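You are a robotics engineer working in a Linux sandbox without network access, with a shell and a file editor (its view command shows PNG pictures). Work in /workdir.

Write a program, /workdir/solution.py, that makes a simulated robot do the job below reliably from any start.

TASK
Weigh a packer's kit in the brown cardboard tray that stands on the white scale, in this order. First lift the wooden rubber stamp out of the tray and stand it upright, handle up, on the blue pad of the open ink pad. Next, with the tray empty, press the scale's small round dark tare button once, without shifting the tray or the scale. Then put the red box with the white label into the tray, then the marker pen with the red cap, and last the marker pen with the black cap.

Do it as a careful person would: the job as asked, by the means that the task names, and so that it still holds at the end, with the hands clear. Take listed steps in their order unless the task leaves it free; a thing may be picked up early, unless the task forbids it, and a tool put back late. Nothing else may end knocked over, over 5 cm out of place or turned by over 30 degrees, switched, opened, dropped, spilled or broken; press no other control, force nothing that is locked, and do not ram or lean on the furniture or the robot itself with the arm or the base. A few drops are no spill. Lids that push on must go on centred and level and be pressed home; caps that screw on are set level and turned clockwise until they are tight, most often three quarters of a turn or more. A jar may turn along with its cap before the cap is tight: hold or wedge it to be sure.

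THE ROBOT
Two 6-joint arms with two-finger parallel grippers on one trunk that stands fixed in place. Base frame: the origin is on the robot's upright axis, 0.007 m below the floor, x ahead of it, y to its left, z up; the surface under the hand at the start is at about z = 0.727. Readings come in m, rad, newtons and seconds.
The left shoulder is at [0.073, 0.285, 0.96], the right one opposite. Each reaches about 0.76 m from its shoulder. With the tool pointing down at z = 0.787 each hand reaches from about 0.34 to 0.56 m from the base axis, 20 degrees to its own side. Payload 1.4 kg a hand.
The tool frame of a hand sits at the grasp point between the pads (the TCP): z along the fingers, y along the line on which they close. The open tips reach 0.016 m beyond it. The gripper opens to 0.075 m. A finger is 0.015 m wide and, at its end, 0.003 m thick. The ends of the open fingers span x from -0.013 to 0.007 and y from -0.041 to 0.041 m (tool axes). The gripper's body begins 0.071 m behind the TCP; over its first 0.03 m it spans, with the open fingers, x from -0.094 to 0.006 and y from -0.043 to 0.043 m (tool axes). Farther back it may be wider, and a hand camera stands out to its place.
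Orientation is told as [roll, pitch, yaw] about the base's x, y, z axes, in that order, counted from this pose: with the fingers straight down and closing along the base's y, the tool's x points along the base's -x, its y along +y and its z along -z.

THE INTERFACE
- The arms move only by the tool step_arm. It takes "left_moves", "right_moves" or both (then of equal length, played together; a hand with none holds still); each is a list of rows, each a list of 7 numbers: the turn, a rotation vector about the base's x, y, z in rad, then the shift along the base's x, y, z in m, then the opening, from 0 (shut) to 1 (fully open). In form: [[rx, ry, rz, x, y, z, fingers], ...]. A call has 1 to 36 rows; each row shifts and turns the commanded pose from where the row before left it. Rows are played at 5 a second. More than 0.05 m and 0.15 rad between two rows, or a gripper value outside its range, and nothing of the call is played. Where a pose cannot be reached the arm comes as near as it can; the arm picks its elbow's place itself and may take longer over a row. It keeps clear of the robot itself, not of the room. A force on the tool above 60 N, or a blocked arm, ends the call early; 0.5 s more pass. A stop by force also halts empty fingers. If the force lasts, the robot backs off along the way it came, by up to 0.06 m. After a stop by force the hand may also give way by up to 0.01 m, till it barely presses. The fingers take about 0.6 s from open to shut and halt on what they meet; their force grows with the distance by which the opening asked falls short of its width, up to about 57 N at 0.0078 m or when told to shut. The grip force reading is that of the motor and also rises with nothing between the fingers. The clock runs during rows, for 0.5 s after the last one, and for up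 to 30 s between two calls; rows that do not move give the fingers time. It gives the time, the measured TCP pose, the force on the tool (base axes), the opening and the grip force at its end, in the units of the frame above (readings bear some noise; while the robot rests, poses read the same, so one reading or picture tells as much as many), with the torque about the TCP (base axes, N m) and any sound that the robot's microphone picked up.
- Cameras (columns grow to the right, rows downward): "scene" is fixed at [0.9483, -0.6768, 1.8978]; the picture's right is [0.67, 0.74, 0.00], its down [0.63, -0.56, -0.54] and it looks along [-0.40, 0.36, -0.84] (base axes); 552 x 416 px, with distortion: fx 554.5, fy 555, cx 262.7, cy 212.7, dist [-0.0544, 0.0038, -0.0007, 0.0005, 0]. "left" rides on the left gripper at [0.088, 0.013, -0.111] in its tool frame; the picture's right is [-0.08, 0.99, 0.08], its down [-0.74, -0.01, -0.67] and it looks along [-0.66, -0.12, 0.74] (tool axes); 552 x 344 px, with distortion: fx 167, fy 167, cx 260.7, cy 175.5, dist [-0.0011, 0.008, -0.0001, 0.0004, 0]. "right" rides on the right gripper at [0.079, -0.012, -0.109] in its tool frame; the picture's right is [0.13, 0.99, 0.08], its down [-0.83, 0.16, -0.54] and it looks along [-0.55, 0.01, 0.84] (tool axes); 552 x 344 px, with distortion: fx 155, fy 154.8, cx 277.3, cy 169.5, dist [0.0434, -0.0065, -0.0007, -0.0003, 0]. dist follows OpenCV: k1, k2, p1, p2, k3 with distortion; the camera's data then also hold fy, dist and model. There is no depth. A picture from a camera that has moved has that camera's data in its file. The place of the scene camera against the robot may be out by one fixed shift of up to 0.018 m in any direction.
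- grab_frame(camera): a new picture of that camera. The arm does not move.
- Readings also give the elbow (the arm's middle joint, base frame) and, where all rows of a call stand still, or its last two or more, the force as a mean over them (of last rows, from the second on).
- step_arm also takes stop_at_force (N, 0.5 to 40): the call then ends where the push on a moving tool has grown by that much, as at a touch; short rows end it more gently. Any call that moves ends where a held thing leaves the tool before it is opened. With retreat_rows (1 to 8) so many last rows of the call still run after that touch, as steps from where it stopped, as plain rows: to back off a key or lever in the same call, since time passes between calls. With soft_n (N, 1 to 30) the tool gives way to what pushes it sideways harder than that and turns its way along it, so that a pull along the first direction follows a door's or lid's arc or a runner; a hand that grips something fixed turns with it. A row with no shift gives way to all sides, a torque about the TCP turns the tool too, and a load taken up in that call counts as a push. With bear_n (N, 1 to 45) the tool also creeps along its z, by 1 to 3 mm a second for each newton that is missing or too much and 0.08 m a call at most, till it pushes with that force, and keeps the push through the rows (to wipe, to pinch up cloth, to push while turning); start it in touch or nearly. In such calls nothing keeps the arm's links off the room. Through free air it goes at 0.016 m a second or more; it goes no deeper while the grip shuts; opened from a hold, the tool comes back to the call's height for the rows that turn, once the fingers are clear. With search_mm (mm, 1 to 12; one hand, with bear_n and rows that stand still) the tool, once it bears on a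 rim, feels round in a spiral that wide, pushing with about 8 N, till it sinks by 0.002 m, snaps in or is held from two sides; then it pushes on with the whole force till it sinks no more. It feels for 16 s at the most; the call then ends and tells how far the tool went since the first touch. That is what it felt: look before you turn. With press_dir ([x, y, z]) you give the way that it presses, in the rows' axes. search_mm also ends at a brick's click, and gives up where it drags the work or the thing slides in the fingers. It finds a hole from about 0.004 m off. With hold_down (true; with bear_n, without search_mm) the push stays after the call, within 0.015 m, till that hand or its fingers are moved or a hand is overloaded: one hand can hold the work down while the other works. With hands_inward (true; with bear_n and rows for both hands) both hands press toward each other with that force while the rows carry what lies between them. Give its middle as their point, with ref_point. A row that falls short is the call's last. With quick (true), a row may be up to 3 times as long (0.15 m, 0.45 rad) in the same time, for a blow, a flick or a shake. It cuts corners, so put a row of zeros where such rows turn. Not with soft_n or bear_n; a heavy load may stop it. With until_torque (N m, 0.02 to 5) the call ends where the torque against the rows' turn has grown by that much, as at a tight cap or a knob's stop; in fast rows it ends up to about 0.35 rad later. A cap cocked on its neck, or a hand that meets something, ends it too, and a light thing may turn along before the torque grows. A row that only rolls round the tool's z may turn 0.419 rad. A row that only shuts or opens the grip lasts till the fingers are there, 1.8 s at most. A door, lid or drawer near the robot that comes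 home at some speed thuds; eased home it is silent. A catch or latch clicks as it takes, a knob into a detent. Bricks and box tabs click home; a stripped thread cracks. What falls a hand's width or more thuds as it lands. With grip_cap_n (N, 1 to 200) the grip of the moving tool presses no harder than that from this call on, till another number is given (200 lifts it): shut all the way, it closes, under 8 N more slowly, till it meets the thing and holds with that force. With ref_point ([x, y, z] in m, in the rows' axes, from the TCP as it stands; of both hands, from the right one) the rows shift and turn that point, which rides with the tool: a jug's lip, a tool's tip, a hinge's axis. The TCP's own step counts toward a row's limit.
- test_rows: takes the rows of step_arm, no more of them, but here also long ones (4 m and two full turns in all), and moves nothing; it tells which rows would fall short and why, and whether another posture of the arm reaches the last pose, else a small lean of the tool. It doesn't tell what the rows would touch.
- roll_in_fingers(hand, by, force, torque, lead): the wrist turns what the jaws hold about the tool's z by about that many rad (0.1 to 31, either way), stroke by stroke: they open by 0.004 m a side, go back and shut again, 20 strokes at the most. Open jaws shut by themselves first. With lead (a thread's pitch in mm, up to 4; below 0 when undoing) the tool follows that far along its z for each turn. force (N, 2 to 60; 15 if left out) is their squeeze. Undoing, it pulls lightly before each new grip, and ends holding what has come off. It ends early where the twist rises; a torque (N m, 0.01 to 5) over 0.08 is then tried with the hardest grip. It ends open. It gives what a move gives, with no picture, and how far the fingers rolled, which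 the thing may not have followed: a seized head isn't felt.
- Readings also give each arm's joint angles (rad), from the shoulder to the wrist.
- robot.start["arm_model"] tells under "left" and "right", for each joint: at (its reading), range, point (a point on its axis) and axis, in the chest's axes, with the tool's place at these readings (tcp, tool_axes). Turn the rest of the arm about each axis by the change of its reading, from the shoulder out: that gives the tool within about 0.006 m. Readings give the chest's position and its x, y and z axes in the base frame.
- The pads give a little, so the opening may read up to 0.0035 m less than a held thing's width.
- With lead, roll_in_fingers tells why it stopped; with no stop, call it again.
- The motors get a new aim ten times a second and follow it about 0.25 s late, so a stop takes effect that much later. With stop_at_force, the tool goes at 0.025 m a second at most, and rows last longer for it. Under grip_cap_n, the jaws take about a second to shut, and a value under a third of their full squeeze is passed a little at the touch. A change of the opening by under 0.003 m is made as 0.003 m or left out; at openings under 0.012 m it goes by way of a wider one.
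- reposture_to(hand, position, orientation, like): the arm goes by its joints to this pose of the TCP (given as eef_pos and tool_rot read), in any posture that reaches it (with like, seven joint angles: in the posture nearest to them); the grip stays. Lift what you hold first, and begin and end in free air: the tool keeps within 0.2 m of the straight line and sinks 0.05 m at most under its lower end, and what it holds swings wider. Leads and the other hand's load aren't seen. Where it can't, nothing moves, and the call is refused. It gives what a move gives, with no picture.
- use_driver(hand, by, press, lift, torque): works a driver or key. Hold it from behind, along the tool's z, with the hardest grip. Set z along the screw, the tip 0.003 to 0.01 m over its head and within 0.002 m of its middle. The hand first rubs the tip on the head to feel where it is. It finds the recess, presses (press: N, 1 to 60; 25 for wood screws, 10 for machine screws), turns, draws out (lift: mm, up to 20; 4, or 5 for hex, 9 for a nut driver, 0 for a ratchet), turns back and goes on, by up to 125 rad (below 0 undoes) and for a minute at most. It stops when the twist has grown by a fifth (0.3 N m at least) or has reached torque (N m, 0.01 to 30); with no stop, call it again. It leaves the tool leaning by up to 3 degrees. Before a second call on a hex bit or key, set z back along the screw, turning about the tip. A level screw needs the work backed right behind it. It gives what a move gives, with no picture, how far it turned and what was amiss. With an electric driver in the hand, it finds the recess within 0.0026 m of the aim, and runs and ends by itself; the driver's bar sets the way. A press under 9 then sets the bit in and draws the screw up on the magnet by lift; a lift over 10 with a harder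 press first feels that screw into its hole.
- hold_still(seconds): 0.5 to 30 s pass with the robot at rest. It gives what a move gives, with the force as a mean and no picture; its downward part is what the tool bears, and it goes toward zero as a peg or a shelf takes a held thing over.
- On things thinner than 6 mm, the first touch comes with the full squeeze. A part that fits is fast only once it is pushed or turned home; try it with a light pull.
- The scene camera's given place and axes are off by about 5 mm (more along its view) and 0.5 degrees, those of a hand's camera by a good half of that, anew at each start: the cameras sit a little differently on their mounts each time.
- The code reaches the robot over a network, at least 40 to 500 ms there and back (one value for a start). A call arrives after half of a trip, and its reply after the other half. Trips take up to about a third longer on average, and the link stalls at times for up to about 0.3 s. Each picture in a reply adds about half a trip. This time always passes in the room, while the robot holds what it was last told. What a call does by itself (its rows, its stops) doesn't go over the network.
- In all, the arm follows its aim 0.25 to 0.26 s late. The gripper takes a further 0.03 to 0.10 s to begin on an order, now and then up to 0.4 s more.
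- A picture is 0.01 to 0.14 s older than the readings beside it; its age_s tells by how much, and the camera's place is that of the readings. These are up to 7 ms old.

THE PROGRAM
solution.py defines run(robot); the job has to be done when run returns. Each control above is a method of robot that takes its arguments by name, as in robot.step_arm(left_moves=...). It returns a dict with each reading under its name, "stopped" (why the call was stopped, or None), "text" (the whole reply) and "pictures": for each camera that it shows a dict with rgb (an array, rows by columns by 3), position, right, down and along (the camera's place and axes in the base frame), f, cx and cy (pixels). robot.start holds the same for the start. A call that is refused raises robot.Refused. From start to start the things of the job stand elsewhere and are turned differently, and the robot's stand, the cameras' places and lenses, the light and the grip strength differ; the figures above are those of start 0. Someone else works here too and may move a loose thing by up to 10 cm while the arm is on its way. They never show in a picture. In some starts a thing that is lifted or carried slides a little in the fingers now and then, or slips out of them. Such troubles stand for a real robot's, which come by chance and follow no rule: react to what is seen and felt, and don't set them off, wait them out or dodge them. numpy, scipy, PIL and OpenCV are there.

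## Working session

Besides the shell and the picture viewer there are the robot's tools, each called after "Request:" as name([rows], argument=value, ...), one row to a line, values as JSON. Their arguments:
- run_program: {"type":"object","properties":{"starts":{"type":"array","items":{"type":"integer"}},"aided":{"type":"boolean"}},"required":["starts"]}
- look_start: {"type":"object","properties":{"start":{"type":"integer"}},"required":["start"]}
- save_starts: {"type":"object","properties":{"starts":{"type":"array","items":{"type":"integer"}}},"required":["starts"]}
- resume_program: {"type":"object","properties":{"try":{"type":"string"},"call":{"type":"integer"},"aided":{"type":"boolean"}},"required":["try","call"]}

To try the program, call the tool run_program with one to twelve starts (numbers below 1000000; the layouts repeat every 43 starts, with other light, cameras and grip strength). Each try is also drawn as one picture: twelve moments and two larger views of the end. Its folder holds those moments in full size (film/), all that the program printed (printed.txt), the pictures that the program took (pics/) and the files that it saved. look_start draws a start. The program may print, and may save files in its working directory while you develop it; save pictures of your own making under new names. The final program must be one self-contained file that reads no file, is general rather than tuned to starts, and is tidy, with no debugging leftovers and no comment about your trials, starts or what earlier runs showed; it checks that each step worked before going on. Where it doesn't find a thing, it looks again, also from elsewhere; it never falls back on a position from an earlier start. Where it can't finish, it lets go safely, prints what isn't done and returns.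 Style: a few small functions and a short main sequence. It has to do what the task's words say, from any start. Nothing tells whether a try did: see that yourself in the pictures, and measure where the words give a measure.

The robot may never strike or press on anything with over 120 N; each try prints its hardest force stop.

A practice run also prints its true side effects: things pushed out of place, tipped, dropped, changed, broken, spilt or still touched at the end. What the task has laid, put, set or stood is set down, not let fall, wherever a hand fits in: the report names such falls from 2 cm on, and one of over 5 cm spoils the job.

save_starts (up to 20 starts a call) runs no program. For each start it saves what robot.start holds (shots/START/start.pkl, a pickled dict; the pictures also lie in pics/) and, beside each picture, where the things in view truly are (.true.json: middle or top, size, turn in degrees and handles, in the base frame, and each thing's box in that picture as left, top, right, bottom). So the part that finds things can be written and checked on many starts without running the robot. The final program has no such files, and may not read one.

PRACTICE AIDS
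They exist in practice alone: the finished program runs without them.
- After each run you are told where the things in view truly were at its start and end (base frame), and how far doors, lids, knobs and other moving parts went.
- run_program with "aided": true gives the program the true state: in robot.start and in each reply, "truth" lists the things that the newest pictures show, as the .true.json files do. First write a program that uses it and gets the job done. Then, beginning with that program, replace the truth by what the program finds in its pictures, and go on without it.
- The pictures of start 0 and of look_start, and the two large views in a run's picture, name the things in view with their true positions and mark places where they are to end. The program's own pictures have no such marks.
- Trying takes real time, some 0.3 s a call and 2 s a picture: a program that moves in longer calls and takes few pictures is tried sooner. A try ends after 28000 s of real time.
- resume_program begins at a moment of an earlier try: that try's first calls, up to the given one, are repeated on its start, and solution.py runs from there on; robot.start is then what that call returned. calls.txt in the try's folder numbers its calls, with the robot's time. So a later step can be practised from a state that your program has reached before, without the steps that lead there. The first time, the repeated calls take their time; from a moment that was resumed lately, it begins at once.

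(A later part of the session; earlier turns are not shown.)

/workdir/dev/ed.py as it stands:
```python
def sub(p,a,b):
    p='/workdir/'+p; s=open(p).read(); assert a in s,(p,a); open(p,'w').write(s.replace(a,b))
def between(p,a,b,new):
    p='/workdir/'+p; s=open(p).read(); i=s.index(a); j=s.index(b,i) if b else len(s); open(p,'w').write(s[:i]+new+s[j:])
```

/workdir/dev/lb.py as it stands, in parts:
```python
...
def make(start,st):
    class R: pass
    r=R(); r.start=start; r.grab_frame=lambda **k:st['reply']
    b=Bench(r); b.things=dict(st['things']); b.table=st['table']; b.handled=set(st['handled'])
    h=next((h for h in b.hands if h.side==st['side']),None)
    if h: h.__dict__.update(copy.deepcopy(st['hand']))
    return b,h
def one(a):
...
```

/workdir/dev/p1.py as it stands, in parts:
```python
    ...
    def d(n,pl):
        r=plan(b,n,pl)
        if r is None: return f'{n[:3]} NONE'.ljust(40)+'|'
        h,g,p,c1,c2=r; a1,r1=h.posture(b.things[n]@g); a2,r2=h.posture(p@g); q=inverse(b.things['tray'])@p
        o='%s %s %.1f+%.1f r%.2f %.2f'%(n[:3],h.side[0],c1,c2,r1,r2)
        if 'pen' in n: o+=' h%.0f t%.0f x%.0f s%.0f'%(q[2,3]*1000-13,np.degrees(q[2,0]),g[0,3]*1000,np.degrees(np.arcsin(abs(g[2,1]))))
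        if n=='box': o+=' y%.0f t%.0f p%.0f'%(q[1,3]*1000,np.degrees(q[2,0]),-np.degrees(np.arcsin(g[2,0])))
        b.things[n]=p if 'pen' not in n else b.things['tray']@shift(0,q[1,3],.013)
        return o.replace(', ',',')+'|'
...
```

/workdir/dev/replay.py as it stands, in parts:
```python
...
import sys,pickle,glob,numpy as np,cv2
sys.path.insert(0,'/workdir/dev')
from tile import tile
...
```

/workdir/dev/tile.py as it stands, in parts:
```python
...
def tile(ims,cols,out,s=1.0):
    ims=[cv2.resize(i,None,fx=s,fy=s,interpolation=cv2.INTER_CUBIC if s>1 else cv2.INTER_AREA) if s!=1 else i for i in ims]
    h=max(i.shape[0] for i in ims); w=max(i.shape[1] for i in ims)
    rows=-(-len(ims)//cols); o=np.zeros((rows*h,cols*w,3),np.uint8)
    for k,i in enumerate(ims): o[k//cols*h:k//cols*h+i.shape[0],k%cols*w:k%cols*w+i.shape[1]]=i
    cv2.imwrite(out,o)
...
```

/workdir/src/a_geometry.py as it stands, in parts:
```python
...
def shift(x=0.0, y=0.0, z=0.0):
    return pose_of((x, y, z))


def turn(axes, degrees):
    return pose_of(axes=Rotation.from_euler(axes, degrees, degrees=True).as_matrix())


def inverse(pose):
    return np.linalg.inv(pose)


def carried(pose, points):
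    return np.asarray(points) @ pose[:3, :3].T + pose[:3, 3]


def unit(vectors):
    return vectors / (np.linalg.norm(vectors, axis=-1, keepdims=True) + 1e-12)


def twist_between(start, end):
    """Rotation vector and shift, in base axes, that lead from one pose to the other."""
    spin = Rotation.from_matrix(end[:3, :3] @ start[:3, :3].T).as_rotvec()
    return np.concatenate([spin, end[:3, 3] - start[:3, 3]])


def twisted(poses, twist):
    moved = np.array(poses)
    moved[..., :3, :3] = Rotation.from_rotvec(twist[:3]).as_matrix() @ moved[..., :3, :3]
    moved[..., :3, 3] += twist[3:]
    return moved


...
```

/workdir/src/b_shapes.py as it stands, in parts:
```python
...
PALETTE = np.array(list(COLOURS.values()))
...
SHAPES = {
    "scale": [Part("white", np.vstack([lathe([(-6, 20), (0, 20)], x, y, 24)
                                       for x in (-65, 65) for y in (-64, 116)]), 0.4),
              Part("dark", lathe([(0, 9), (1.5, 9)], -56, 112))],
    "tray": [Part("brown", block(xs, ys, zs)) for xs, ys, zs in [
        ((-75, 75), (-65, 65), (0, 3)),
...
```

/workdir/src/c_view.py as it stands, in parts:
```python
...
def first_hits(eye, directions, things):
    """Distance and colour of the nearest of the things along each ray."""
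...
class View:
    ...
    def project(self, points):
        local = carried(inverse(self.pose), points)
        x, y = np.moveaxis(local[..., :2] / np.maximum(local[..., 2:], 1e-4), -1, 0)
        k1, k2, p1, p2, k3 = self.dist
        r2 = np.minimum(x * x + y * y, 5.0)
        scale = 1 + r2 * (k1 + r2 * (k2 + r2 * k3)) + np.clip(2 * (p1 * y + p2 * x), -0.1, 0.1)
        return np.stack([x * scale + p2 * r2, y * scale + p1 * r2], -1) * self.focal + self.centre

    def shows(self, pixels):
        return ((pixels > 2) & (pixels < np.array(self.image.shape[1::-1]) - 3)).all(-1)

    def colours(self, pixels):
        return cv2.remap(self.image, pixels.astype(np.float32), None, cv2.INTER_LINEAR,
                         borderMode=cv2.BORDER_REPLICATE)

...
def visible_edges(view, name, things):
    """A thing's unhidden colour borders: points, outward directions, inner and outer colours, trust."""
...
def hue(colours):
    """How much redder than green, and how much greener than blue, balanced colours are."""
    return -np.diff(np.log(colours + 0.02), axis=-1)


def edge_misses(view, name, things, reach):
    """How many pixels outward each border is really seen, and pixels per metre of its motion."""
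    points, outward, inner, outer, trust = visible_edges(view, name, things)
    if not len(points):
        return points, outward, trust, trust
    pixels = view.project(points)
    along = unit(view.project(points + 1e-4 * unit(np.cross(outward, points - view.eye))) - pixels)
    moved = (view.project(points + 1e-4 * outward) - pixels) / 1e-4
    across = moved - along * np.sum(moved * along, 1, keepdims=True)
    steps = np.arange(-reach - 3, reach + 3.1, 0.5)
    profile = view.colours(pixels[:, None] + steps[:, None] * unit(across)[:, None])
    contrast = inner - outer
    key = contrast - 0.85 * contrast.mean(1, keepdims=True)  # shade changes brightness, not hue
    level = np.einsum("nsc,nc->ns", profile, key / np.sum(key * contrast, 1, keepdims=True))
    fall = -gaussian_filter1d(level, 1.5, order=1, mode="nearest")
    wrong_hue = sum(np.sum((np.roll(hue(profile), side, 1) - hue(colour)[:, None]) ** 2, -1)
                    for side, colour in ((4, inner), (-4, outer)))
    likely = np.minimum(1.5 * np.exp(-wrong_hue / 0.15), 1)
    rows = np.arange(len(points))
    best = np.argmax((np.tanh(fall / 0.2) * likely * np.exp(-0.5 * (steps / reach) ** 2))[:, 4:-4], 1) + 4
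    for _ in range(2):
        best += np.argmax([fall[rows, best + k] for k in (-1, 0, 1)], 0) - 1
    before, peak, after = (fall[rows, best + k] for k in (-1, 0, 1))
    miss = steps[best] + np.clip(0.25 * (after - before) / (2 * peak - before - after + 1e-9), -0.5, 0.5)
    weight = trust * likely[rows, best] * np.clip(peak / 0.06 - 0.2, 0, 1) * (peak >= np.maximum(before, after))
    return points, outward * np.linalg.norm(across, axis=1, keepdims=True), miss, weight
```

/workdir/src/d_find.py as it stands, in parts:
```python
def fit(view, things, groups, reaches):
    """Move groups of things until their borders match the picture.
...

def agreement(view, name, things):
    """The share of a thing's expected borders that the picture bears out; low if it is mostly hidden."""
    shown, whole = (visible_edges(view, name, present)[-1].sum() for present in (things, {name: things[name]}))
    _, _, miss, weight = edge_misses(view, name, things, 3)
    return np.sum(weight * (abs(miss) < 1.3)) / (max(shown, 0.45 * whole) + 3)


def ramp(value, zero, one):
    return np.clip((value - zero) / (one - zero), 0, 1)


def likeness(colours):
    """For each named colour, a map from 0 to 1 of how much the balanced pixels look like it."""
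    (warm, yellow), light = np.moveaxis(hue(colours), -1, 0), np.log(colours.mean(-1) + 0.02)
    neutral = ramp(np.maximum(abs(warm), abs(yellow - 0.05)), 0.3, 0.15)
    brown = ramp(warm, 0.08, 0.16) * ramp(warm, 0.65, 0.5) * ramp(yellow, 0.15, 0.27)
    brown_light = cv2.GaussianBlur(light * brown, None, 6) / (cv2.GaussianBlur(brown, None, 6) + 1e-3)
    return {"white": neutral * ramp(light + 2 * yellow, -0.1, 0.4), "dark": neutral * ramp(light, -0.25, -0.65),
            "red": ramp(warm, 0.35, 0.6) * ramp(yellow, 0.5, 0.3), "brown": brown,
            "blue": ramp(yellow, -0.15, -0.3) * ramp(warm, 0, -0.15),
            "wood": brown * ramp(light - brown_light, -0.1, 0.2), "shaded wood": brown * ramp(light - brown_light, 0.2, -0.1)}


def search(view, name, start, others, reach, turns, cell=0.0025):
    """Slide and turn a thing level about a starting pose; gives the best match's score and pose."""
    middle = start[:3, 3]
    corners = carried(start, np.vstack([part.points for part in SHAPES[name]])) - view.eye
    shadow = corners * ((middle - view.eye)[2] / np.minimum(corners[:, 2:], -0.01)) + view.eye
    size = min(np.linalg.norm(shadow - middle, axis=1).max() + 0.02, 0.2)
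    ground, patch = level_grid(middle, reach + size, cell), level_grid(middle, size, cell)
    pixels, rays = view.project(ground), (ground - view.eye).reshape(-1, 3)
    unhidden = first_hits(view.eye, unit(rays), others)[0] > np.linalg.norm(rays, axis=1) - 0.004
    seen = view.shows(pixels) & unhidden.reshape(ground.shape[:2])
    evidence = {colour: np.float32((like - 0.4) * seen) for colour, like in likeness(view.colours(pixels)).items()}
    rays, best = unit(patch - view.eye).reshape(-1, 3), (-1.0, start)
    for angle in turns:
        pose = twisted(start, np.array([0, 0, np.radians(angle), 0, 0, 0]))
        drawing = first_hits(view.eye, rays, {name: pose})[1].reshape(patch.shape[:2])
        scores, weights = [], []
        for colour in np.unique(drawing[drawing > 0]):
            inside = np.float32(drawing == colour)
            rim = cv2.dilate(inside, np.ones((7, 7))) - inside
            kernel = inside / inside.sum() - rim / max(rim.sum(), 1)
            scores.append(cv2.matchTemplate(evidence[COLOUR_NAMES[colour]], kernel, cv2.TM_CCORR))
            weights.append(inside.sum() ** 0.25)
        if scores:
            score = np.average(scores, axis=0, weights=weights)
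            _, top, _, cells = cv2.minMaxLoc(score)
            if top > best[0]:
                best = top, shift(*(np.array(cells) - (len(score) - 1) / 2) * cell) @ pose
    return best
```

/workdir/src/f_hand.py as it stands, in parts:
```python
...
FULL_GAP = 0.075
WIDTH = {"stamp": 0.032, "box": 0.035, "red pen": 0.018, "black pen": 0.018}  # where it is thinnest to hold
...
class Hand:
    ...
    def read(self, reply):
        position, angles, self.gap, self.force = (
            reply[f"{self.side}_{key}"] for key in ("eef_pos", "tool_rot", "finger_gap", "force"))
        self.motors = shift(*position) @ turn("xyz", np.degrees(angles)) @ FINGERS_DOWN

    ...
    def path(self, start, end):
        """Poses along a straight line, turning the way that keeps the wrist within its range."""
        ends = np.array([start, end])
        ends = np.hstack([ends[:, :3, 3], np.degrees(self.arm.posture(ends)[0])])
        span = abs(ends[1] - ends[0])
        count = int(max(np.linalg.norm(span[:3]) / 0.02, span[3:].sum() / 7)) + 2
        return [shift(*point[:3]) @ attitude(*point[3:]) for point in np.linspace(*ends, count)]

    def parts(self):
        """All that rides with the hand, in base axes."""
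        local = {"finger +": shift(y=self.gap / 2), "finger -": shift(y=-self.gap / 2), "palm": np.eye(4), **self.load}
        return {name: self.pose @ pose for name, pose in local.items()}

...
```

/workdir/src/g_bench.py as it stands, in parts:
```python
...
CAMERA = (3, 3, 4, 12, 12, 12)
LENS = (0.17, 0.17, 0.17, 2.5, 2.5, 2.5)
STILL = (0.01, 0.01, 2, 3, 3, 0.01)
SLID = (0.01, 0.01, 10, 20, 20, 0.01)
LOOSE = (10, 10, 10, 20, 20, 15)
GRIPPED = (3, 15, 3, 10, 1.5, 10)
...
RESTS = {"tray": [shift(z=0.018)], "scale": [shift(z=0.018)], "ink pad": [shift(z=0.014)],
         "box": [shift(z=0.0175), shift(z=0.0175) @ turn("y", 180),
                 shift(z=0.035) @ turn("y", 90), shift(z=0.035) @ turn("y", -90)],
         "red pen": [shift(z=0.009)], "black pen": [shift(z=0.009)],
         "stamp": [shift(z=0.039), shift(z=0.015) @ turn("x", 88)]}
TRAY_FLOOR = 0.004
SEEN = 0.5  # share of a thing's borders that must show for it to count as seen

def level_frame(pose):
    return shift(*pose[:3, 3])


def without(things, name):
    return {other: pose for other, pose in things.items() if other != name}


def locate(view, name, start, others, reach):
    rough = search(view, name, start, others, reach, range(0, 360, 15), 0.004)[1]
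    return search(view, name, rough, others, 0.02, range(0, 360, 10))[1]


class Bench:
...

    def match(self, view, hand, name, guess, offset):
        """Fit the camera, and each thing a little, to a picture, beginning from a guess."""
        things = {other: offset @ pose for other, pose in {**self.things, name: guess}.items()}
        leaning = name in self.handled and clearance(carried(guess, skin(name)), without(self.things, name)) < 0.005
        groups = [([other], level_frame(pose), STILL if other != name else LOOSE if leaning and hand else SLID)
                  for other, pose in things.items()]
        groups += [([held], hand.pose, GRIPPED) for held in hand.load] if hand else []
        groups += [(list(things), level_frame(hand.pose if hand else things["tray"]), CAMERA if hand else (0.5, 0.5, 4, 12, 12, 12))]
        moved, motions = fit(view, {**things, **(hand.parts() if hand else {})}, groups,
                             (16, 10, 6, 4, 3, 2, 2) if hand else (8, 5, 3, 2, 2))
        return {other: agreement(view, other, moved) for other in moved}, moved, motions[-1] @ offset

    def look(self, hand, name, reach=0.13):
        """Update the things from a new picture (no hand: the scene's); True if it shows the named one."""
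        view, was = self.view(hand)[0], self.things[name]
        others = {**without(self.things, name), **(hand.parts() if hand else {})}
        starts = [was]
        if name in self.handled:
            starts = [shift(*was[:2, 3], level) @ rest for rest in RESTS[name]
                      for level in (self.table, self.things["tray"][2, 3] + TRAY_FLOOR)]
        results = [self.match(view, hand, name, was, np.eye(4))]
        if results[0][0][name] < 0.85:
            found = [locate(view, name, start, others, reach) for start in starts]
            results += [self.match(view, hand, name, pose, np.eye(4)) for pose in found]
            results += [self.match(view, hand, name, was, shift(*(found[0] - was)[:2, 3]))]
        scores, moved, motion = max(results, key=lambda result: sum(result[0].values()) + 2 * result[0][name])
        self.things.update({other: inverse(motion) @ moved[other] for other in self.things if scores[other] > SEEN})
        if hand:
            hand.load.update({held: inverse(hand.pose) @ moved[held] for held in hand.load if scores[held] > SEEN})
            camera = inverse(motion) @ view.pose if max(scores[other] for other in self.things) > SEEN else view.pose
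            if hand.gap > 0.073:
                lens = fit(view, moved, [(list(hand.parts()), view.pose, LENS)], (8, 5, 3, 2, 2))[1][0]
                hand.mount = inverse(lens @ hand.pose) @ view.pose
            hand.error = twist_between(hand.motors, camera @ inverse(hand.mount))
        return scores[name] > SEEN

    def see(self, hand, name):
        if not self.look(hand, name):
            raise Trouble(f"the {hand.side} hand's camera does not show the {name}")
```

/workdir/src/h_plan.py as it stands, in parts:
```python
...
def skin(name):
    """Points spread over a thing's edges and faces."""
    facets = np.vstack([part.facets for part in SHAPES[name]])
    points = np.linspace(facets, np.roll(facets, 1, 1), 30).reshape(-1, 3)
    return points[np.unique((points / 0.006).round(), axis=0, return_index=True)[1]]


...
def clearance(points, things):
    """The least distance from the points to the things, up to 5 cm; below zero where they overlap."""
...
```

View /workdir/view/t.png

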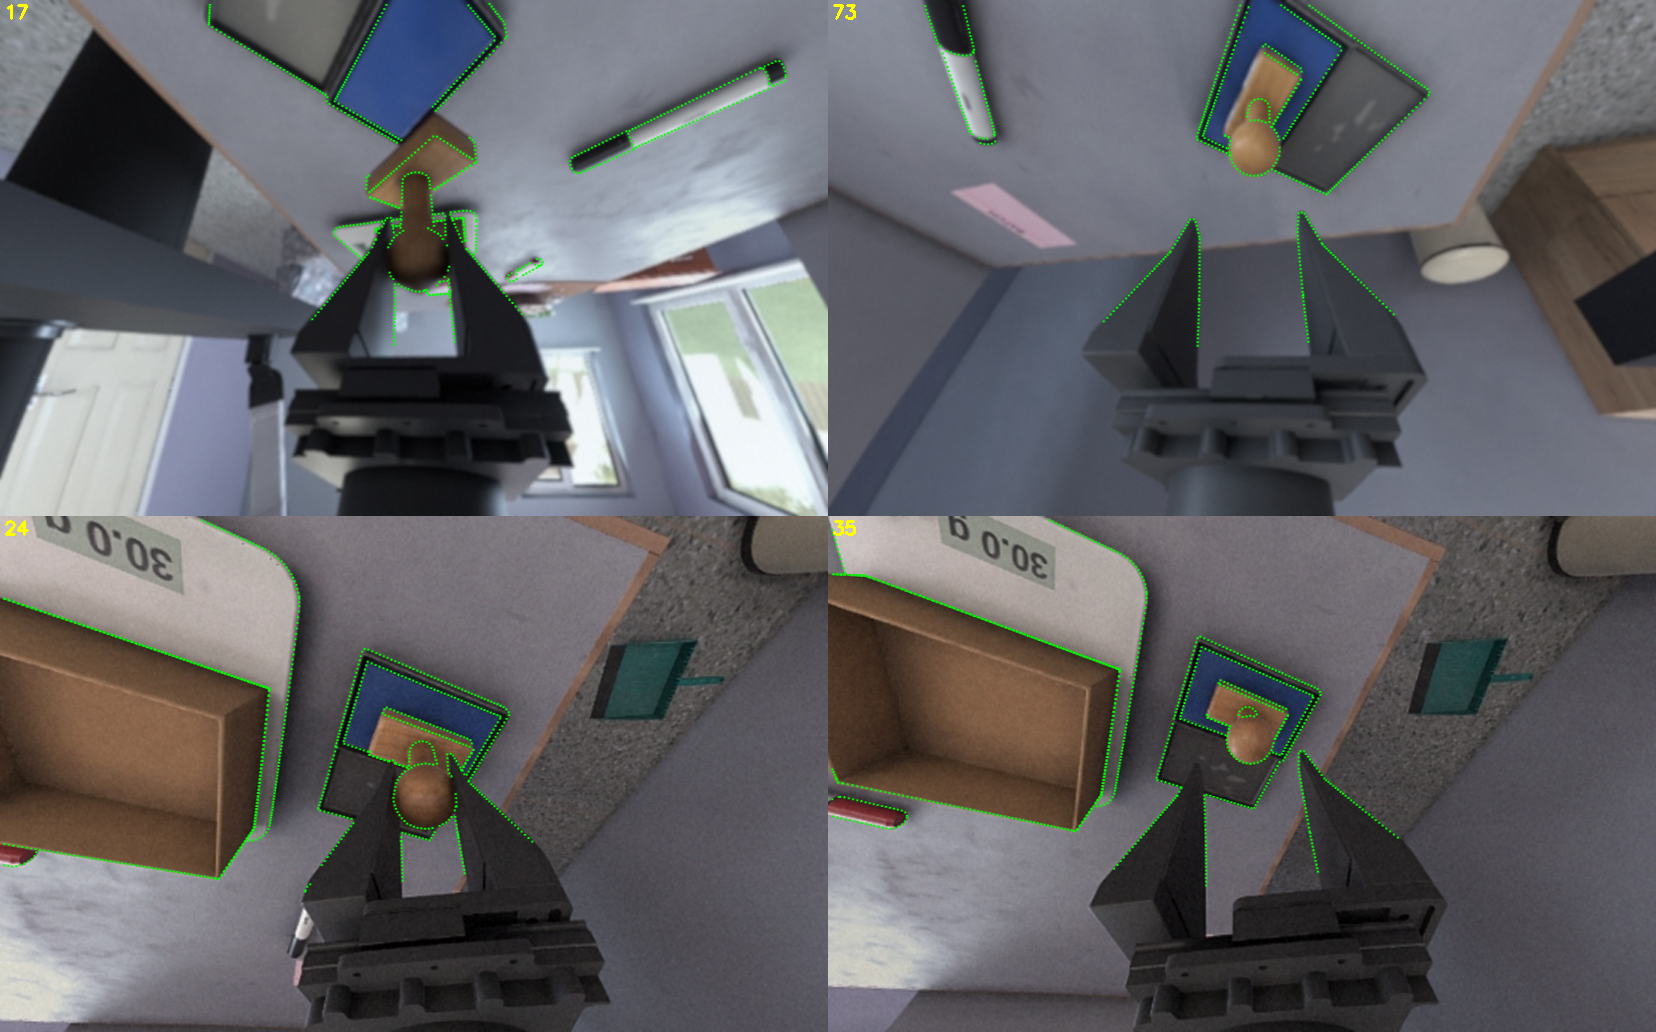

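```bash
cd /workdir; export OMP_NUM_THREADS=1 OPENBLAS_NUM_THREADS=1; cp -r src /tmp/src_010; cat > /tmp/e.py <<'E'
import sys; sys.path.insert(0,'/workdir/dev')
from ed import *
between('src/g_bench.py','    def match(','    def see(','''    def match(self, view, hand, name, guess, offset):
        """Fit the camera to a picture and then each thing a little, from a guess at both.

        Gives the fit's merit, each thing's agreement, the things as the camera would have them,
        and the motion of the whole room that stands for the camera's error.
        """
        things = {other: offset @ pose for other, pose in {**self.things, name: guess}.items()}
        groups = [([held], hand.pose, GRIPPED) for held in hand.load] if hand else []
        groups += [(list(things), level_frame(hand.pose if hand else things["tray"]), CAMERA if hand else SCENE)]
        moved, (*_, rough) = fit(view, {**things, **(hand.parts() if hand else {})}, groups, (20, 12, 8) if hand else (8,))
        leaning = name in self.handled and clearance(carried(guess, skin(name)), without(self.things, name)) < 0.005
        spreads = {**dict.fromkeys(things, STILL), name: LOOSE if leaning and hand else SLID}
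        groups = [([other], level_frame(moved[other]), spread) for other, spread in spreads.items()] + groups
        moved, (*_, fine) = fit(view, moved, groups, (10, 6, 4, 3, 2, 2) if hand else (5, 3, 2, 2))
        motion, scores = fine @ rough @ offset, {other: agreement(view, other, moved) for other in moved}
        tilt = np.degrees(np.linalg.norm(motion[:2, 2]))
        return sum(np.square(list(scores.values()))) + scores[name] - (tilt / 12) ** 2, scores, moved, motion

    def adopt_best(self, view, hand, name, guesses):
        """Try guesses until one fits well, and take over what the best shows; gives the thing's agreement."""
        results = []
        for guess, offset in guesses:
            results.append(self.match(view, hand, name, guess, offset))
            if results[-1][1][name] > CLEARLY_SEEN:
                break
        _, scores, moved, motion = max(results, key=lambda result: result[0])
        seen = {other: pose for other, pose in moved.items() if scores[other] > SEEN}
        if hand:
            hand.load.update({held: inverse(hand.pose) @ seen[held] for held in hand.load if held in seen})
            if hand.gap > FULL_GAP - 0.002:
                lens = fit(view, moved, [(list(hand.parts()), view.pose, LENS)], (8, 5, 3, 2, 2))[1][0]
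                hand.mount = inverse(lens @ hand.pose) @ view.pose
        if seen.keys() & self.things.keys():
            self.things.update({other: inverse(motion) @ seen[other] for other in self.things if other in seen})
            view.pose = inverse(motion) @ view.pose
        if hand:
            hand.error = twist_between(hand.motors, view.pose @ inverse(hand.mount))
        return scores[name]

    def look(self, hand, name, reach=0.13):
        """Update the things from a new picture (no hand: the scene's); True if it shows the named one."""
        view, was = self.view(hand)[0], self.things[name]
        offsets = [shift(x, y) for x, y in ((0, 0), (0.018, 0), (-0.018, 0), (0, 0.018), (0, -0.018))]
        score = self.adopt_best(view, hand, name, [(was, offset) for offset in offsets])
        if score < CLEARLY_SEEN:
            starts = [was] if name not in self.handled else [
                shift(*was[:2, 3], level) @ rest
                for rest in RESTS[name] for level in (self.table, self.things["tray"][2, 3] + TRAY_FLOOR)]
            others = {**without(self.things, name), **(hand.parts() if hand else {})}
            guesses = [self.things[name], *(locate(view, name, start, others, reach) for start in starts)]
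            score = self.adopt_best(view, hand, name, [(guess, shift()) for guess in guesses])
        return score > SEEN

''')
sub('src/g_bench.py','LENS =','SCENE = (0.5, 0.5, 4, 12, 12, 12)\nLENS =')
sub('src/g_bench.py',"SEEN = 0.5  #","SEEN, CLEARLY_SEEN = 0.5, 0.8  #")
between('src/d_find.py','    shown, whole =','\n\ndef ramp','''    shown, whole = (visible_edges(view, name, present)[-1] for present in (things, {name: things[name]}))
    _, _, miss, weight = edge_misses(view, name, things, 3)
    share = np.sum(weight * (abs(miss) < 1.3)) / max(shown.sum(), 0.45 * whole.sum(), 1)
    return share * len(shown) / (len(shown) + 4)
''')
E
python /tmp/e.py; time python dev/lb.py 1 1
```

```text
009_start7 97 tray was True now True 4.7
009_start7 102 tray was True now True 4.1
009_start7 108 tray was True now True 5.2
009_start7 41 stamp was True now True 10.5
009_start7 115 tray was True now True 4.9
009_start7 152 tray was True now True 77.2
009_start7 156 tray was True now True 4.4
009_start7 198 tray was True now True 6.9
009_start7 218 black pen was True now False 90.6
010_start0 34 stamp was True now True 16.9
010_start1 106 tray was False now True 9.5
010_start2 103 box was True now True 19.0
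010_start2 111 box was True now True 6.7
010_start2 106 box was True now True 17.2
010_start2 113 box was True now True 17.6
010_start2 115 box was True now True 19.6
010_start2 123 box was True now True 5.2
010_start2 136 box was True now True 26.2
010_start3 6 stamp was True now True 5.7
010_start3 33 stamp was True now True 8.4
010_start6 41 stamp was True now True 8.2
010_start6 73 stamp was False now True 4.0
010_start8 35 stamp was False now True 1.7
182 unseen 5 off>4 20 median 0.08260630285874772 time 1.4754359461703292
real	2m19.646s
user	4m33.040s
sys	0m2.580s
```

```bash
cd /workdir; export OMP_NUM_THREADS=1 OPENBLAS_NUM_THREADS=1; cat > dev/lm.py <<'E'
"""lm.py pattern reps: the thing is believed 4..10 cm (or, odd reps, 25 cm) from where it is"""
import sys,pickle,glob,copy,time,numpy as np
from multiprocessing import Pool
pat=sys.argv[1]; reps=int(sys.argv[2]); sys.argv=['',0,1]
exec(open('/workdir/dev/lb.py').read().split('def one')[0])
pat_=pat
def one(a):
    f,start,st,rep=a; n=st['name']
    rng=np.random.default_rng(st['n']+1000*rep); b,h=make(start,st); b.handled.discard(n) if n!='stamp' else 0
    true=st['things_after'][n]
    for _ in range(50):
        a=rng.uniform(0,6.28); r=rng.uniform(.04,.1) if rep%2==0 else .25
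        g=shift(r*np.cos(a),r*np.sin(a))@true@turn('z',rng.uniform(-30,30))
        if n=='stamp' or clearance(carried(g,skin(n)),without(b.things,n))>0.005: break
    else: return
    b.things[n]=g; S=[]; ab=b.adopt_best; b.adopt_best=lambda *a:(S.append(ab(*a)),S[-1])[1]
    ok=b.look(h,n)
    ref=inverse(twisted(h.motors,st['after']))@true; got=inverse(h.pose)@b.things[n]
    d=np.linalg.norm((ref-got)[:3,3])*1000
    if (not ok and rep%2==0) or (ok and d>4): print(f[-14:-4],st['n'],n,'%.2f'%r,ok,np.round(S,2),'%.1f'%d,flush=True)
    return ok,d,rep%2,S[-1]
if __name__=='__main__':
    jobs=[(f,s,st,rep) for f in sorted(glob.glob('/workdir/looks/*.pkl')) for s,o in [pickle.load(open(f,'rb'))] for st in o if st['ok'] and st['side'] and st['name'] in WIDTH and st['name'] not in st['handled'] for rep in range(reps)]
    R=np.array([r for r in Pool(2).map(one,jobs,1) if r])
    print(len(R),'unseen near',((R[:,0]==0)&(R[:,2]==0)).sum(),'wrong',((R[:,0]==1)&(R[:,1]>4)).sum(),'junk scores',np.sort(R[R[:,1]>20,3])[-12:].round(2))
E
time python dev/lm.py '*' 4
```

```text
010_start1 9 stamp 0.08 False [0.09 0.22] 76.1
010_start2 9 stamp 0.08 False [0.11 0.21] 76.1
010_start3 6 stamp 0.06 False [0.14 0.2 ] 60.4
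010_start3 6 stamp 0.07 False [0.25 0.33] 73.7
010_start3 9 stamp 0.06 False [0.21 0.19] 57.5
010_start4 9 stamp 0.08 False [0.11 0.11] 75.9
010_start5 9 stamp 0.08 False [0.06 0.11] 76.2
010_start6 9 stamp 0.08 False [0.03 0.39] 75.9
168 unseen near 8 wrong 0 junk scores [0.28 0.29 0.33 0.35 0.37 0.37 0.38 0.39 0.4  0.41 0.45 0.45]
real	3m13.388s
user	6m21.272s
sys	0m1.864s
```

```bash
cd /workdir; export OMP_NUM_THREADS=1 OPENBLAS_NUM_THREADS=1; cat > /tmp/s.py <<'E'
import sys; sys.argv=['',0,1]
exec(open('/workdir/dev/lb.py').read().split('def one')[0])
sys.path.insert(0,'/workdir/dev'); from tile import tile
ims=[]
for f,n in (('010_start1',9),('010_start3',6)):
    start,o=pickle.load(open('/workdir/looks/%s.pkl'%f,'rb')); st=[s for s in o if s['n']==n][0]
    b,h=make(start,st); v=b.view(h)[0]; true=st['things_after']['stamp']
    others={**without(b.things,'stamp'),**h.parts()}
    for dx,dy in ((0,0),(.05,.05),(-.05,.05),(-.05,-.05),(.05,-.05)):
        s,p=search(v,'stamp',shift(dx,dy)@true,others,.13,range(0,360,15),.004); print(f,round(s,2),((p-true)[:3,3]*1000).round())
    print(search(v,'stamp',true,others,.01,range(0,360,15),.004)[0])
    l=likeness(v.image); ims+=[list(st['reply']['pictures'].values())[0]['rgb'][...,::-1].copy(),np.uint8(255*np.dstack([l['shaded wood'],l['wood'],l['wood']]))]
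tile(ims,2,'/workdir/view/t.png')
E
python /tmp/s.py
```

```text
010_start1 0.48 [0. 0. 0.]
010_start1 0.33 [-46. -30.   0.]
010_start1 0.55 [  2. -18.   0.]
010_start1 0.37 [-6. -6.  0.]
010_start1 0.33 [ 6. -2.  0.]
0.4751450717449188
010_start3 0.34 [-12. -20.   0.]
010_start3 0.35 [-26. -18.   0.]
010_start3 0.53 [-14. -26.   0.]
010_start3 0.32 [-18. -18.   0.]
010_start3 0.29 [-46.  34.   0.]
0.2507763206958771
```

View /workdir/view/t.png

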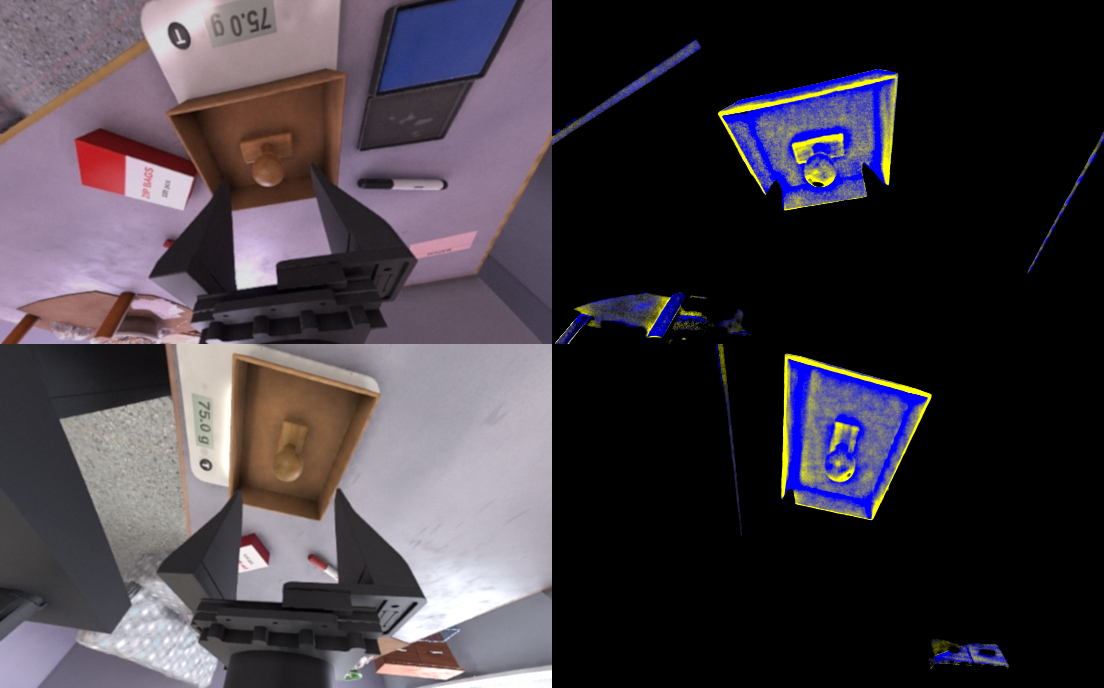

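```bash
cd /workdir; export OMP_NUM_THREADS=1 OPENBLAS_NUM_THREADS=1; cat > /tmp/e.py <<'E'
import sys; sys.path.insert(0,'/workdir/dev')
from ed import *
sub('src/c_view.py','''    weight = trust * likely[rows, best] * np.clip(peak / 0.06 - 0.2, 0, 1) * (peak >= np.maximum(before, after))
''','''    light = np.clip(profile[rows, best].sum(1) / (inner + outer).sum(1) * 2.5, 0.4, 1)
    sharp = np.clip(peak / (0.06 * light) - 0.2, 0, 1) * (peak >= np.maximum(before, after))
    weight = trust * likely[rows, best] * sharp
''')
sub('src/d_find.py','''    unhidden = first_hits(view.eye, unit(rays), others)[0] > np.linalg.norm(rays, axis=1) - 0.004
''','''    unhidden = first_hits(view.eye, unit(rays), others)[0] * unit(rays)[:, 2] < corners[:, 2].max() + 0.002
''')
E
cat > /tmp/s.py <<'E'
import sys; sys.argv=['',0,1]
exec(open('/workdir/dev/lb.py').read().split('def one')[0])
for f,n,name in (('010_start1',145,0),('010_start1',179,0),('010_start1',181,0),('010_start4',126,0),('010_start4',160,0),('010_start4',162,0),('009_start7',218,0),('010_start1',145,'black pen'),('010_start4',126,'black pen'),('010_start1',94,'red pen'),('010_start4',95,'red pen'),('010_start4',95,'black pen')):
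    start,o=pickle.load(open('/workdir/looks/%s.pkl'%f,'rb')); st=[s for s in o if s['n']==n][0]
    b,h=make(start,st)
    if name: b.things[name]=b.things['tray']@inverse(o[-1]['things']['tray'])@o[-1]['things'][name]; b.handled.add(name)
    S=[]; ab=b.adopt_best; b.adopt_best=lambda *a:(S.append(ab(*a)),S[-1])[1]
    nm=name or st['name']; ok=b.look(h,nm)
    print(f,n,nm,'ABSENT' if name else '',np.round(S,2),((inverse(b.things['tray'])@b.things[nm])[:3,3]*1000).round())
E
python /tmp/s.py > /tmp/o1 & sleep 1;  python /tmp/e.py; python /tmp/s.py; wait; cat /tmp/o1
```

```text
010_start1 145 red pen  [0.65 0.65] [ -1. -33.  12.]
010_start1 179 black pen  [0.54 0.49] [ -2. -47.  11.]
010_start1 181 black pen  [0.43 0.15] [ -1. -39.  31.]
010_start4 126 red pen  [0.65 0.66] [  1. -46.  15.]
010_start4 160 black pen  [0.19 0.2 ] [ -0. -44.  33.]
010_start4 162 black pen  [0.28 0.4 ] [ -1. -45.  33.]
009_start7 218 black pen  [0.19 0.64] [  0. -53.  15.]
010_start1 145 black pen ABSENT [0.58 0.57] [ -1. -33.  15.]
010_start4 126 black pen ABSENT [0.51 0.48] [  6. -45.  18.]
010_start1 94 red pen ABSENT [0.42 0.37] [ -4. -36.  12.]
010_start4 95 red pen ABSENT [0.05 0.63] [-136. -119.   -9.]
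010_start4 95 black pen ABSENT [0.04 0.04] [ -1. -43.  33.]
010_start1 145 red pen  [0.64 0.64] [ -1. -33.  12.]
010_start1 179 black pen  [0.46 0.37] [ -1. -41.  31.]
010_start1 181 black pen  [0.44 0.25] [ -1. -39.  31.]
010_start4 126 red pen  [0.65 0.66] [  1. -46.  15.]
010_start4 160 black pen  [0.2  0.08] [ -0. -44.  33.]
010_start4 162 black pen  [0.26 0.4 ] [ -1. -45.  33.]
009_start7 218 black pen  [0.18 0.07] [ -1. -38.  37.]
010_start1 145 black pen ABSENT [0.59 0.58] [  4. -34.  26.]
010_start4 126 black pen ABSENT [0.41 0.49] [ -2. -44.  33.]
010_start1 94 red pen ABSENT [0.39 0.27] [ -4. -36.  12.]
010_start4 95 red pen ABSENT [0.02 0.62] [-136. -119.   -9.]
010_start4 95 black pen ABSENT [0.02 0.15] [ -1. -43.  33.]
```

```bash
cd /workdir; export OMP_NUM_THREADS=1 OPENBLAS_NUM_THREADS=1; cat > /tmp/e.py <<'E'
import sys; sys.path.insert(0,'/workdir/dev')
from ed import *
sub('src/c_view.py','''    return -np.diff(np.log(colours + 0.02), axis=-1)
''','''    return np.clip(-np.diff(np.log(colours + 0.02), axis=-1), -0.4, (0.7, 0.5))
''')
between('src/d_find.py','def agreement','\n\ndef ramp','''def agreement(view, name, things):
    """The share of a thing's borders that the picture bears out; low if it is mostly hidden or of other colours."""
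    alone = {name: things[name]}
    shown, whole = (visible_edges(view, name, present)[-1] for present in (things, alone))
    _, _, miss, weight = edge_misses(view, name, things, 3)
    share = np.sum(weight * (abs(miss) < 1.3)) / max(shown.sum(), 0.45 * whole.sum(), 1)
    inside = carried(things[name], np.vstack([
        np.linspace(part.points.mean(0), part.points, 5)[1:-1].reshape(-1, 3) for part in SHAPES[name]]))
    (depth, colour), (own_depth, _) = (first_hits(view.eye, unit(inside - view.eye), t) for t in (things, alone))
    pixels = view.project(inside)
    colour[(depth < own_depth) | ~view.shows(pixels)] = 0
    hues = hue(view.colours(pixels[None])[0])
    wrong = [np.sum((np.median(hues[colour == index], 0) - hue(PALETTE[index])) ** 2)
             for index in range(1, len(PALETTE)) if np.sum(colour == index) > 5]
    return share * len(shown) / (len(shown) + 4) * ramp(max(wrong, default=0), 0.25, 0.1)
''')
between('src/d_find.py','def likeness','\n\ndef search','''def likeness(colours):
    """For each named colour, a map from 0 to 1 of how much the balanced pixels look like it."""
    (warm, yellow), light = np.moveaxis(hue(colours), -1, 0), np.log(colours.mean(-1) + 0.02)
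    neutral = ramp(np.maximum(abs(warm), abs(yellow - 0.05)), 0.3, 0.15)
    brown = ramp(warm, 0.08, 0.16) * ramp(warm, 0.65, 0.5) * ramp(yellow, 0.15, 0.27)
    near_brown = cv2.GaussianBlur(brown, None, 6)
    above_brown = light - cv2.GaussianBlur(light * brown, None, 6) / (near_brown + 1e-3)
    bright = np.maximum(ramp(light + 2 * yellow, -0.1, 0.4), ramp(near_brown, 0.1, 0.2) * ramp(above_brown, 0.2, 0.6))
    return {"white": neutral * bright,
            "dark": neutral * (1 - bright) * ramp(light, -0.25, -0.65),
            "red": ramp(warm, 0.35, 0.6) * ramp(yellow, 0.5, 0.3),
            "blue": ramp(yellow, -0.15, -0.3) * ramp(warm, 0, -0.15),
            "brown": brown,
            "wood": brown * ramp(above_brown, -0.1, 0.2),
            "shaded wood": brown * ramp(above_brown, 0.2, -0.1)}
''')
E
python /tmp/e.py; python /tmp/s.py; cat dev/lib1.py; ls dev/e*.py; cat dev/e5.py | head -30
```

```text
010_start1 145 red pen  [0.75 0.74] [ -1. -33.  12.]
010_start1 179 black pen  [0.58 0.55] [ -2. -47.  11.]
010_start1 181 black pen  [0.39 0.43] [ -0. -40.  31.]
010_start4 126 red pen  [0.58 0.58] [  1. -46.  14.]
010_start4 160 black pen  [0.11 0.42] [ -0. -44.  33.]
010_start4 162 black pen  [0.28 0.4 ] [ -2. -45.  33.]
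009_start7 218 black pen  [0.65 0.69] [  0. -53.  15.]
010_start1 145 black pen ABSENT [0.57 0.57] [ -2. -33.  23.]
010_start4 126 black pen ABSENT [0.29 0.21] [ -1. -44.  33.]
010_start1 94 red pen ABSENT [0.11 0.  ] [ -4. -36.  12.]
010_start4 95 red pen ABSENT [0.   0.68] [-136. -119.   -9.]
010_start4 95 black pen ABSENT [0.02 0.05] [ -1. -43.  33.]
from lib0 import *
import glob
for f in sorted(glob.glob('/workdir/src/*.py')): exec(compile(open(f).read(),f,'exec'),globals())
def true_things(T):
    o={}
    def P(c,yaw): return shift(*c)@turn('z',yaw)
    if 'tray' in T: t=T['tray']; o['tray']=P([*t['centre'][:2],t['foot_top_z'][0]],t['yaw'])
    if 'scale' in T: t=T['scale']; o['scale']=P([*t['centre'][:2],t['foot_top_z'][1]],t['yaw']+180)@shift(y=-.026)
    if 'blue' in T: o['ink pad']=P(T['blue']['top'],T['blue']['yaw'])
    for k in ('stamp','box','red pen','black pen'):
        if k in T: o[k]=P(T[k]['centre'],T[k]['yaw'])
    return o
def hand_things(tool,gap): return {'finger +':tool@shift(y=gap/2),'finger -':tool@shift(y=-gap/2),'palm':tool}
def tool_of(r,h):
    p,R=pose(r,h); return pose_of(p,R)
def draw(view,things,rgb,s=2,names=None,reach=None):
    im=cv2.resize(rgb[...,::-1],None,fx=s,fy=s,interpolation=cv2.INTER_CUBIC)
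    for n in names or things:
        for u in view.project(visible_edges(view,n,things)[0]):
            cv2.circle(im,tuple(np.round(((u+.5)*s-.5)*8).astype(int)),5,(0,255,0),-1,cv2.LINE_AA,3)
    return im
def fit_group(view,things,names,pivot,sig,reaches=(24,16,10,6,4,3,2,2),extra=()):
    """move the named things rigidly; returns the 4x4 motion"""
    M=np.eye(4); base=shift(*pivot); tw=np.zeros(6); things=dict(things); orig=dict(things)
    for reach in reaches:
        E=[edge_misses(view,n,things,reach) for n in names]
        p,g,m,w=(np.concatenate(c) for c in zip(*E))
        J=np.hstack([np.cross(p-pivot-tw[3:],g),g]); d=np.zeros(6); Pi=np.diag(1/np.array(sig)**2)
        for _ in range(5):
            ww=w/(1+((m-J@d)/(reach/4))**2)
            d=np.linalg.solve((J.T*ww)@J+Pi,(J.T*ww)@m-Pi@tw)
        tw=twist_between(base,twisted(twisted(base,tw),d)); M=twisted(base,tw)@inverse(base)
        for n in [*names,*extra]: things[n]=M@orig[n]
    return M,np.sqrt(np.sum(ww*(m-J@d)**2)/ww.sum()),ww.sum()
dev/e1.py
dev/e2.py
dev/e3.py
dev/e4.py
dev/e5.py
dev/ed.py
dev/exphead.py
dev/exphead2.py
from lib1 import *
exec(open('e4.py').read().split('for i,p,tool')[0])
C=[]
for i,p,tool,TH in cases():
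    v=View(p); th={**TH,**hand_things(tool,.075)}; v.balance(TH['tray'][:3,3]-.018*UP+[.1,0,0],th)
    m,mo=fit(v,th,[(list(TH),level_frame(tool),CAMERA)],(24,16,10,6,4,3,2,2)); C.append((v,m))
def test(top,hx,hy,kz,kr):
    SHAPES['stamp']=[Part("shaded wood", block((-29, 29), (-12, 12), (-39, -35)), 0),Part("shaded wood", block((-hx, hx), (-hy, hy), (-35, top-.1)), 0.15),Part("wood", block((-hx, hx), (-hy, hy), (top-.2, top)), 0.5),
      Part("shaded wood", lathe([(top, 7.5), (10, 9)]), 0.1),Part("wood", lathe([(kz + kr * np.sin(a), kr * np.cos(a)) for a in np.linspace(-1.1, 1.4, 7)]), 0.3)]
    R=[]
    for v,m in C:
        f=fit(v,m,[(['stamp'],level_frame(m['stamp']),SLID)],(4,3,2,2))[0]; R.append([(f['stamp']-m['stamp'])[0,3]*1000,agreement(v,'stamp',f)])
    R=np.array(R); print(top,hx,hy,kz,kr,R[:-4].mean(0),R[-4:].mean(0))
for top in (-19,-21,-23,-25): test(top,31,14,23,16)
test(-22,31,15,23,16);test(-22,31,13,23,16);test(-22,31,14,23,16.6);test(-22,31,14,25,16);test(-22,30.3,14,23,16)
```

```bash
cd /workdir; export OMP_NUM_THREADS=1 OPENBLAS_NUM_THREADS=1; cat > dev/ls.py <<'E'
"""ls.py run:n[:name] ...: redo logged looks with the current source and draw the chosen fit"""
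import sys; A=sys.argv[1:]; sys.argv=['',0,1]
exec(open('/workdir/dev/lb.py').read().split('def one')[0])
sys.path.insert(0,'/workdir/dev'); from tile import tile
ims=[]
for a in A:
    f,n,*name=a.split(':'); start,o=pickle.load(open('/workdir/looks/%s.pkl'%f,'rb')); st=[s for s in o if s['n']==int(n)][0]
    b,h=make(start,st); nm=name[0] if name else st['name']
    if name: b.things[nm]=b.things['tray']@inverse(o[-1]['things']['tray'])@o[-1]['things'][nm]; b.handled.add(nm)
    M=[]; m=b.match
    def mm(view,*a):
        r=m(view,*a); M.append((r,copy.copy(view))); loc=inverse(r[2]['tray'])@r[2][nm]
        print('  %.2f %.2f'%(r[0],r[1][nm]),((inverse(b.things['tray'])@a[2])[:3,3]*1000).round(),(loc[:3,3]*1000).round(),loc[:3,0].round(1)); return r
    b.match=mm; print(a,b.look(h,nm))
    r,view=max(M,key=lambda x:x[0][0]); rgb=list(st['reply']['pictures'].values())[0]['rgb']; s=4
    im=cv2.resize(rgb[...,::-1],None,fx=s,fy=s,interpolation=cv2.INTER_CUBIC)
    for k in r[2]:
        p,_,miss,w=edge_misses(view,k,r[2],3); t=visible_edges(view,k,r[2])[-1]
        for u,g in zip(view.project(p),w/t*(abs(miss)<1.3)): cv2.circle(im,tuple(np.round(((u+.5)*s-.5)*8).astype(int)),12 if k==nm else 4,(0,int(255*g),int(255-255*g)) if k==nm else (255,255,0),-1,cv2.LINE_AA,3)
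    c=(view.project(r[2][nm][:3,3])*s).astype(int); ims.append(cv2.getRectSubPix(im,(600,600),tuple(map(float,c))))
tile(ims,3,'/workdir/view/t.png')
E
python dev/ls.py "010_start1:145:black pen" 010_start4:160 010_start4:126
```

```text
  4.00 0.00 [ -1. -41.  31.] [  0. -34.  31.] [1. 0. 0.]
  4.78 0.57 [ -1. -41.  31.] [ -2. -34.  24.] [ 1.  0. -0.]
  4.12 0.00 [ -1. -41.  31.] [ -0. -34.  33.] [1. 0. 0.]
  4.12 0.12 [ -1. -41.  31.] [  2. -34.  32.] [1. 0. 0.]
  4.00 0.00 [ -1. -41.  31.] [  1. -34.  31.] [1. 0. 0.]
  4.69 0.57 [ -2. -34.  24.] [ -2. -33.  23.] [ 1.  0. -0.]
  4.52 0.51 [ 58. -81.  -9.] [ 58. -80.  -9.] [ 1. -0. -0.]
  4.33 0.42 [ 40. -76.  13.] [ 44. -75.  16.] [ 1. -0.  0.]
010_start1:145:black pen True
  3.52 0.08 [  0. -44.  33.] [  4. -45.  41.] [ 1.  -0.1  0.1]
  3.57 0.12 [  0. -44.  33.] [  3. -45.  40.] [ 1.  -0.1  0.1]
  3.60 0.11 [  0. -44.  33.] [  2. -45.  40.] [ 1.  -0.1  0.1]
  3.44 0.00 [  0. -44.  33.] [ -2. -48.  39.] [ 1. -0.  0.]
  3.57 0.10 [  0. -44.  33.] [ -2. -45.  41.] [ 1.  -0.1  0.1]
  3.50 0.03 [ -0. -44.  33.] [ -2. -46.  34.] [ 1.  -0.1  0.1]
  4.39 0.42 [ 53. -77.  -9.] [ 59. -71. -12.] [1. 0. 0.]
  3.79 0.12 [-46. -72.  13.] [-52. -64.  16.] [ 1. -0.  0.]
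010_start4:160 False
  5.68 0.59 [  1. -45.  24.] [  1. -46.  15.] [ 1.  0. -0.]
  5.67 0.58 [  1. -45.  24.] [  1. -46.  15.] [ 1.  0. -0.]
  5.69 0.58 [  1. -45.  24.] [  1. -46.  15.] [ 1.  0. -0.]
  3.64 0.43 [  1. -45.  24.] [-18. -45.  14.] [ 1. -0. -0.]
  5.68 0.58 [  1. -45.  24.] [  1. -46.  15.] [ 1.  0. -0.]
  5.68 0.58 [  1. -46.  15.] [  1. -46.  15.] [ 1.  0. -0.]
  4.75 0.00 [ 94. -85.  -9.] [ 95. -74. -10.] [ 1. -0.  0.]
  5.68 0.58 [  4. -44.  13.] [  1. -46.  14.] [1. 0. 0.]
010_start4:126 True
```

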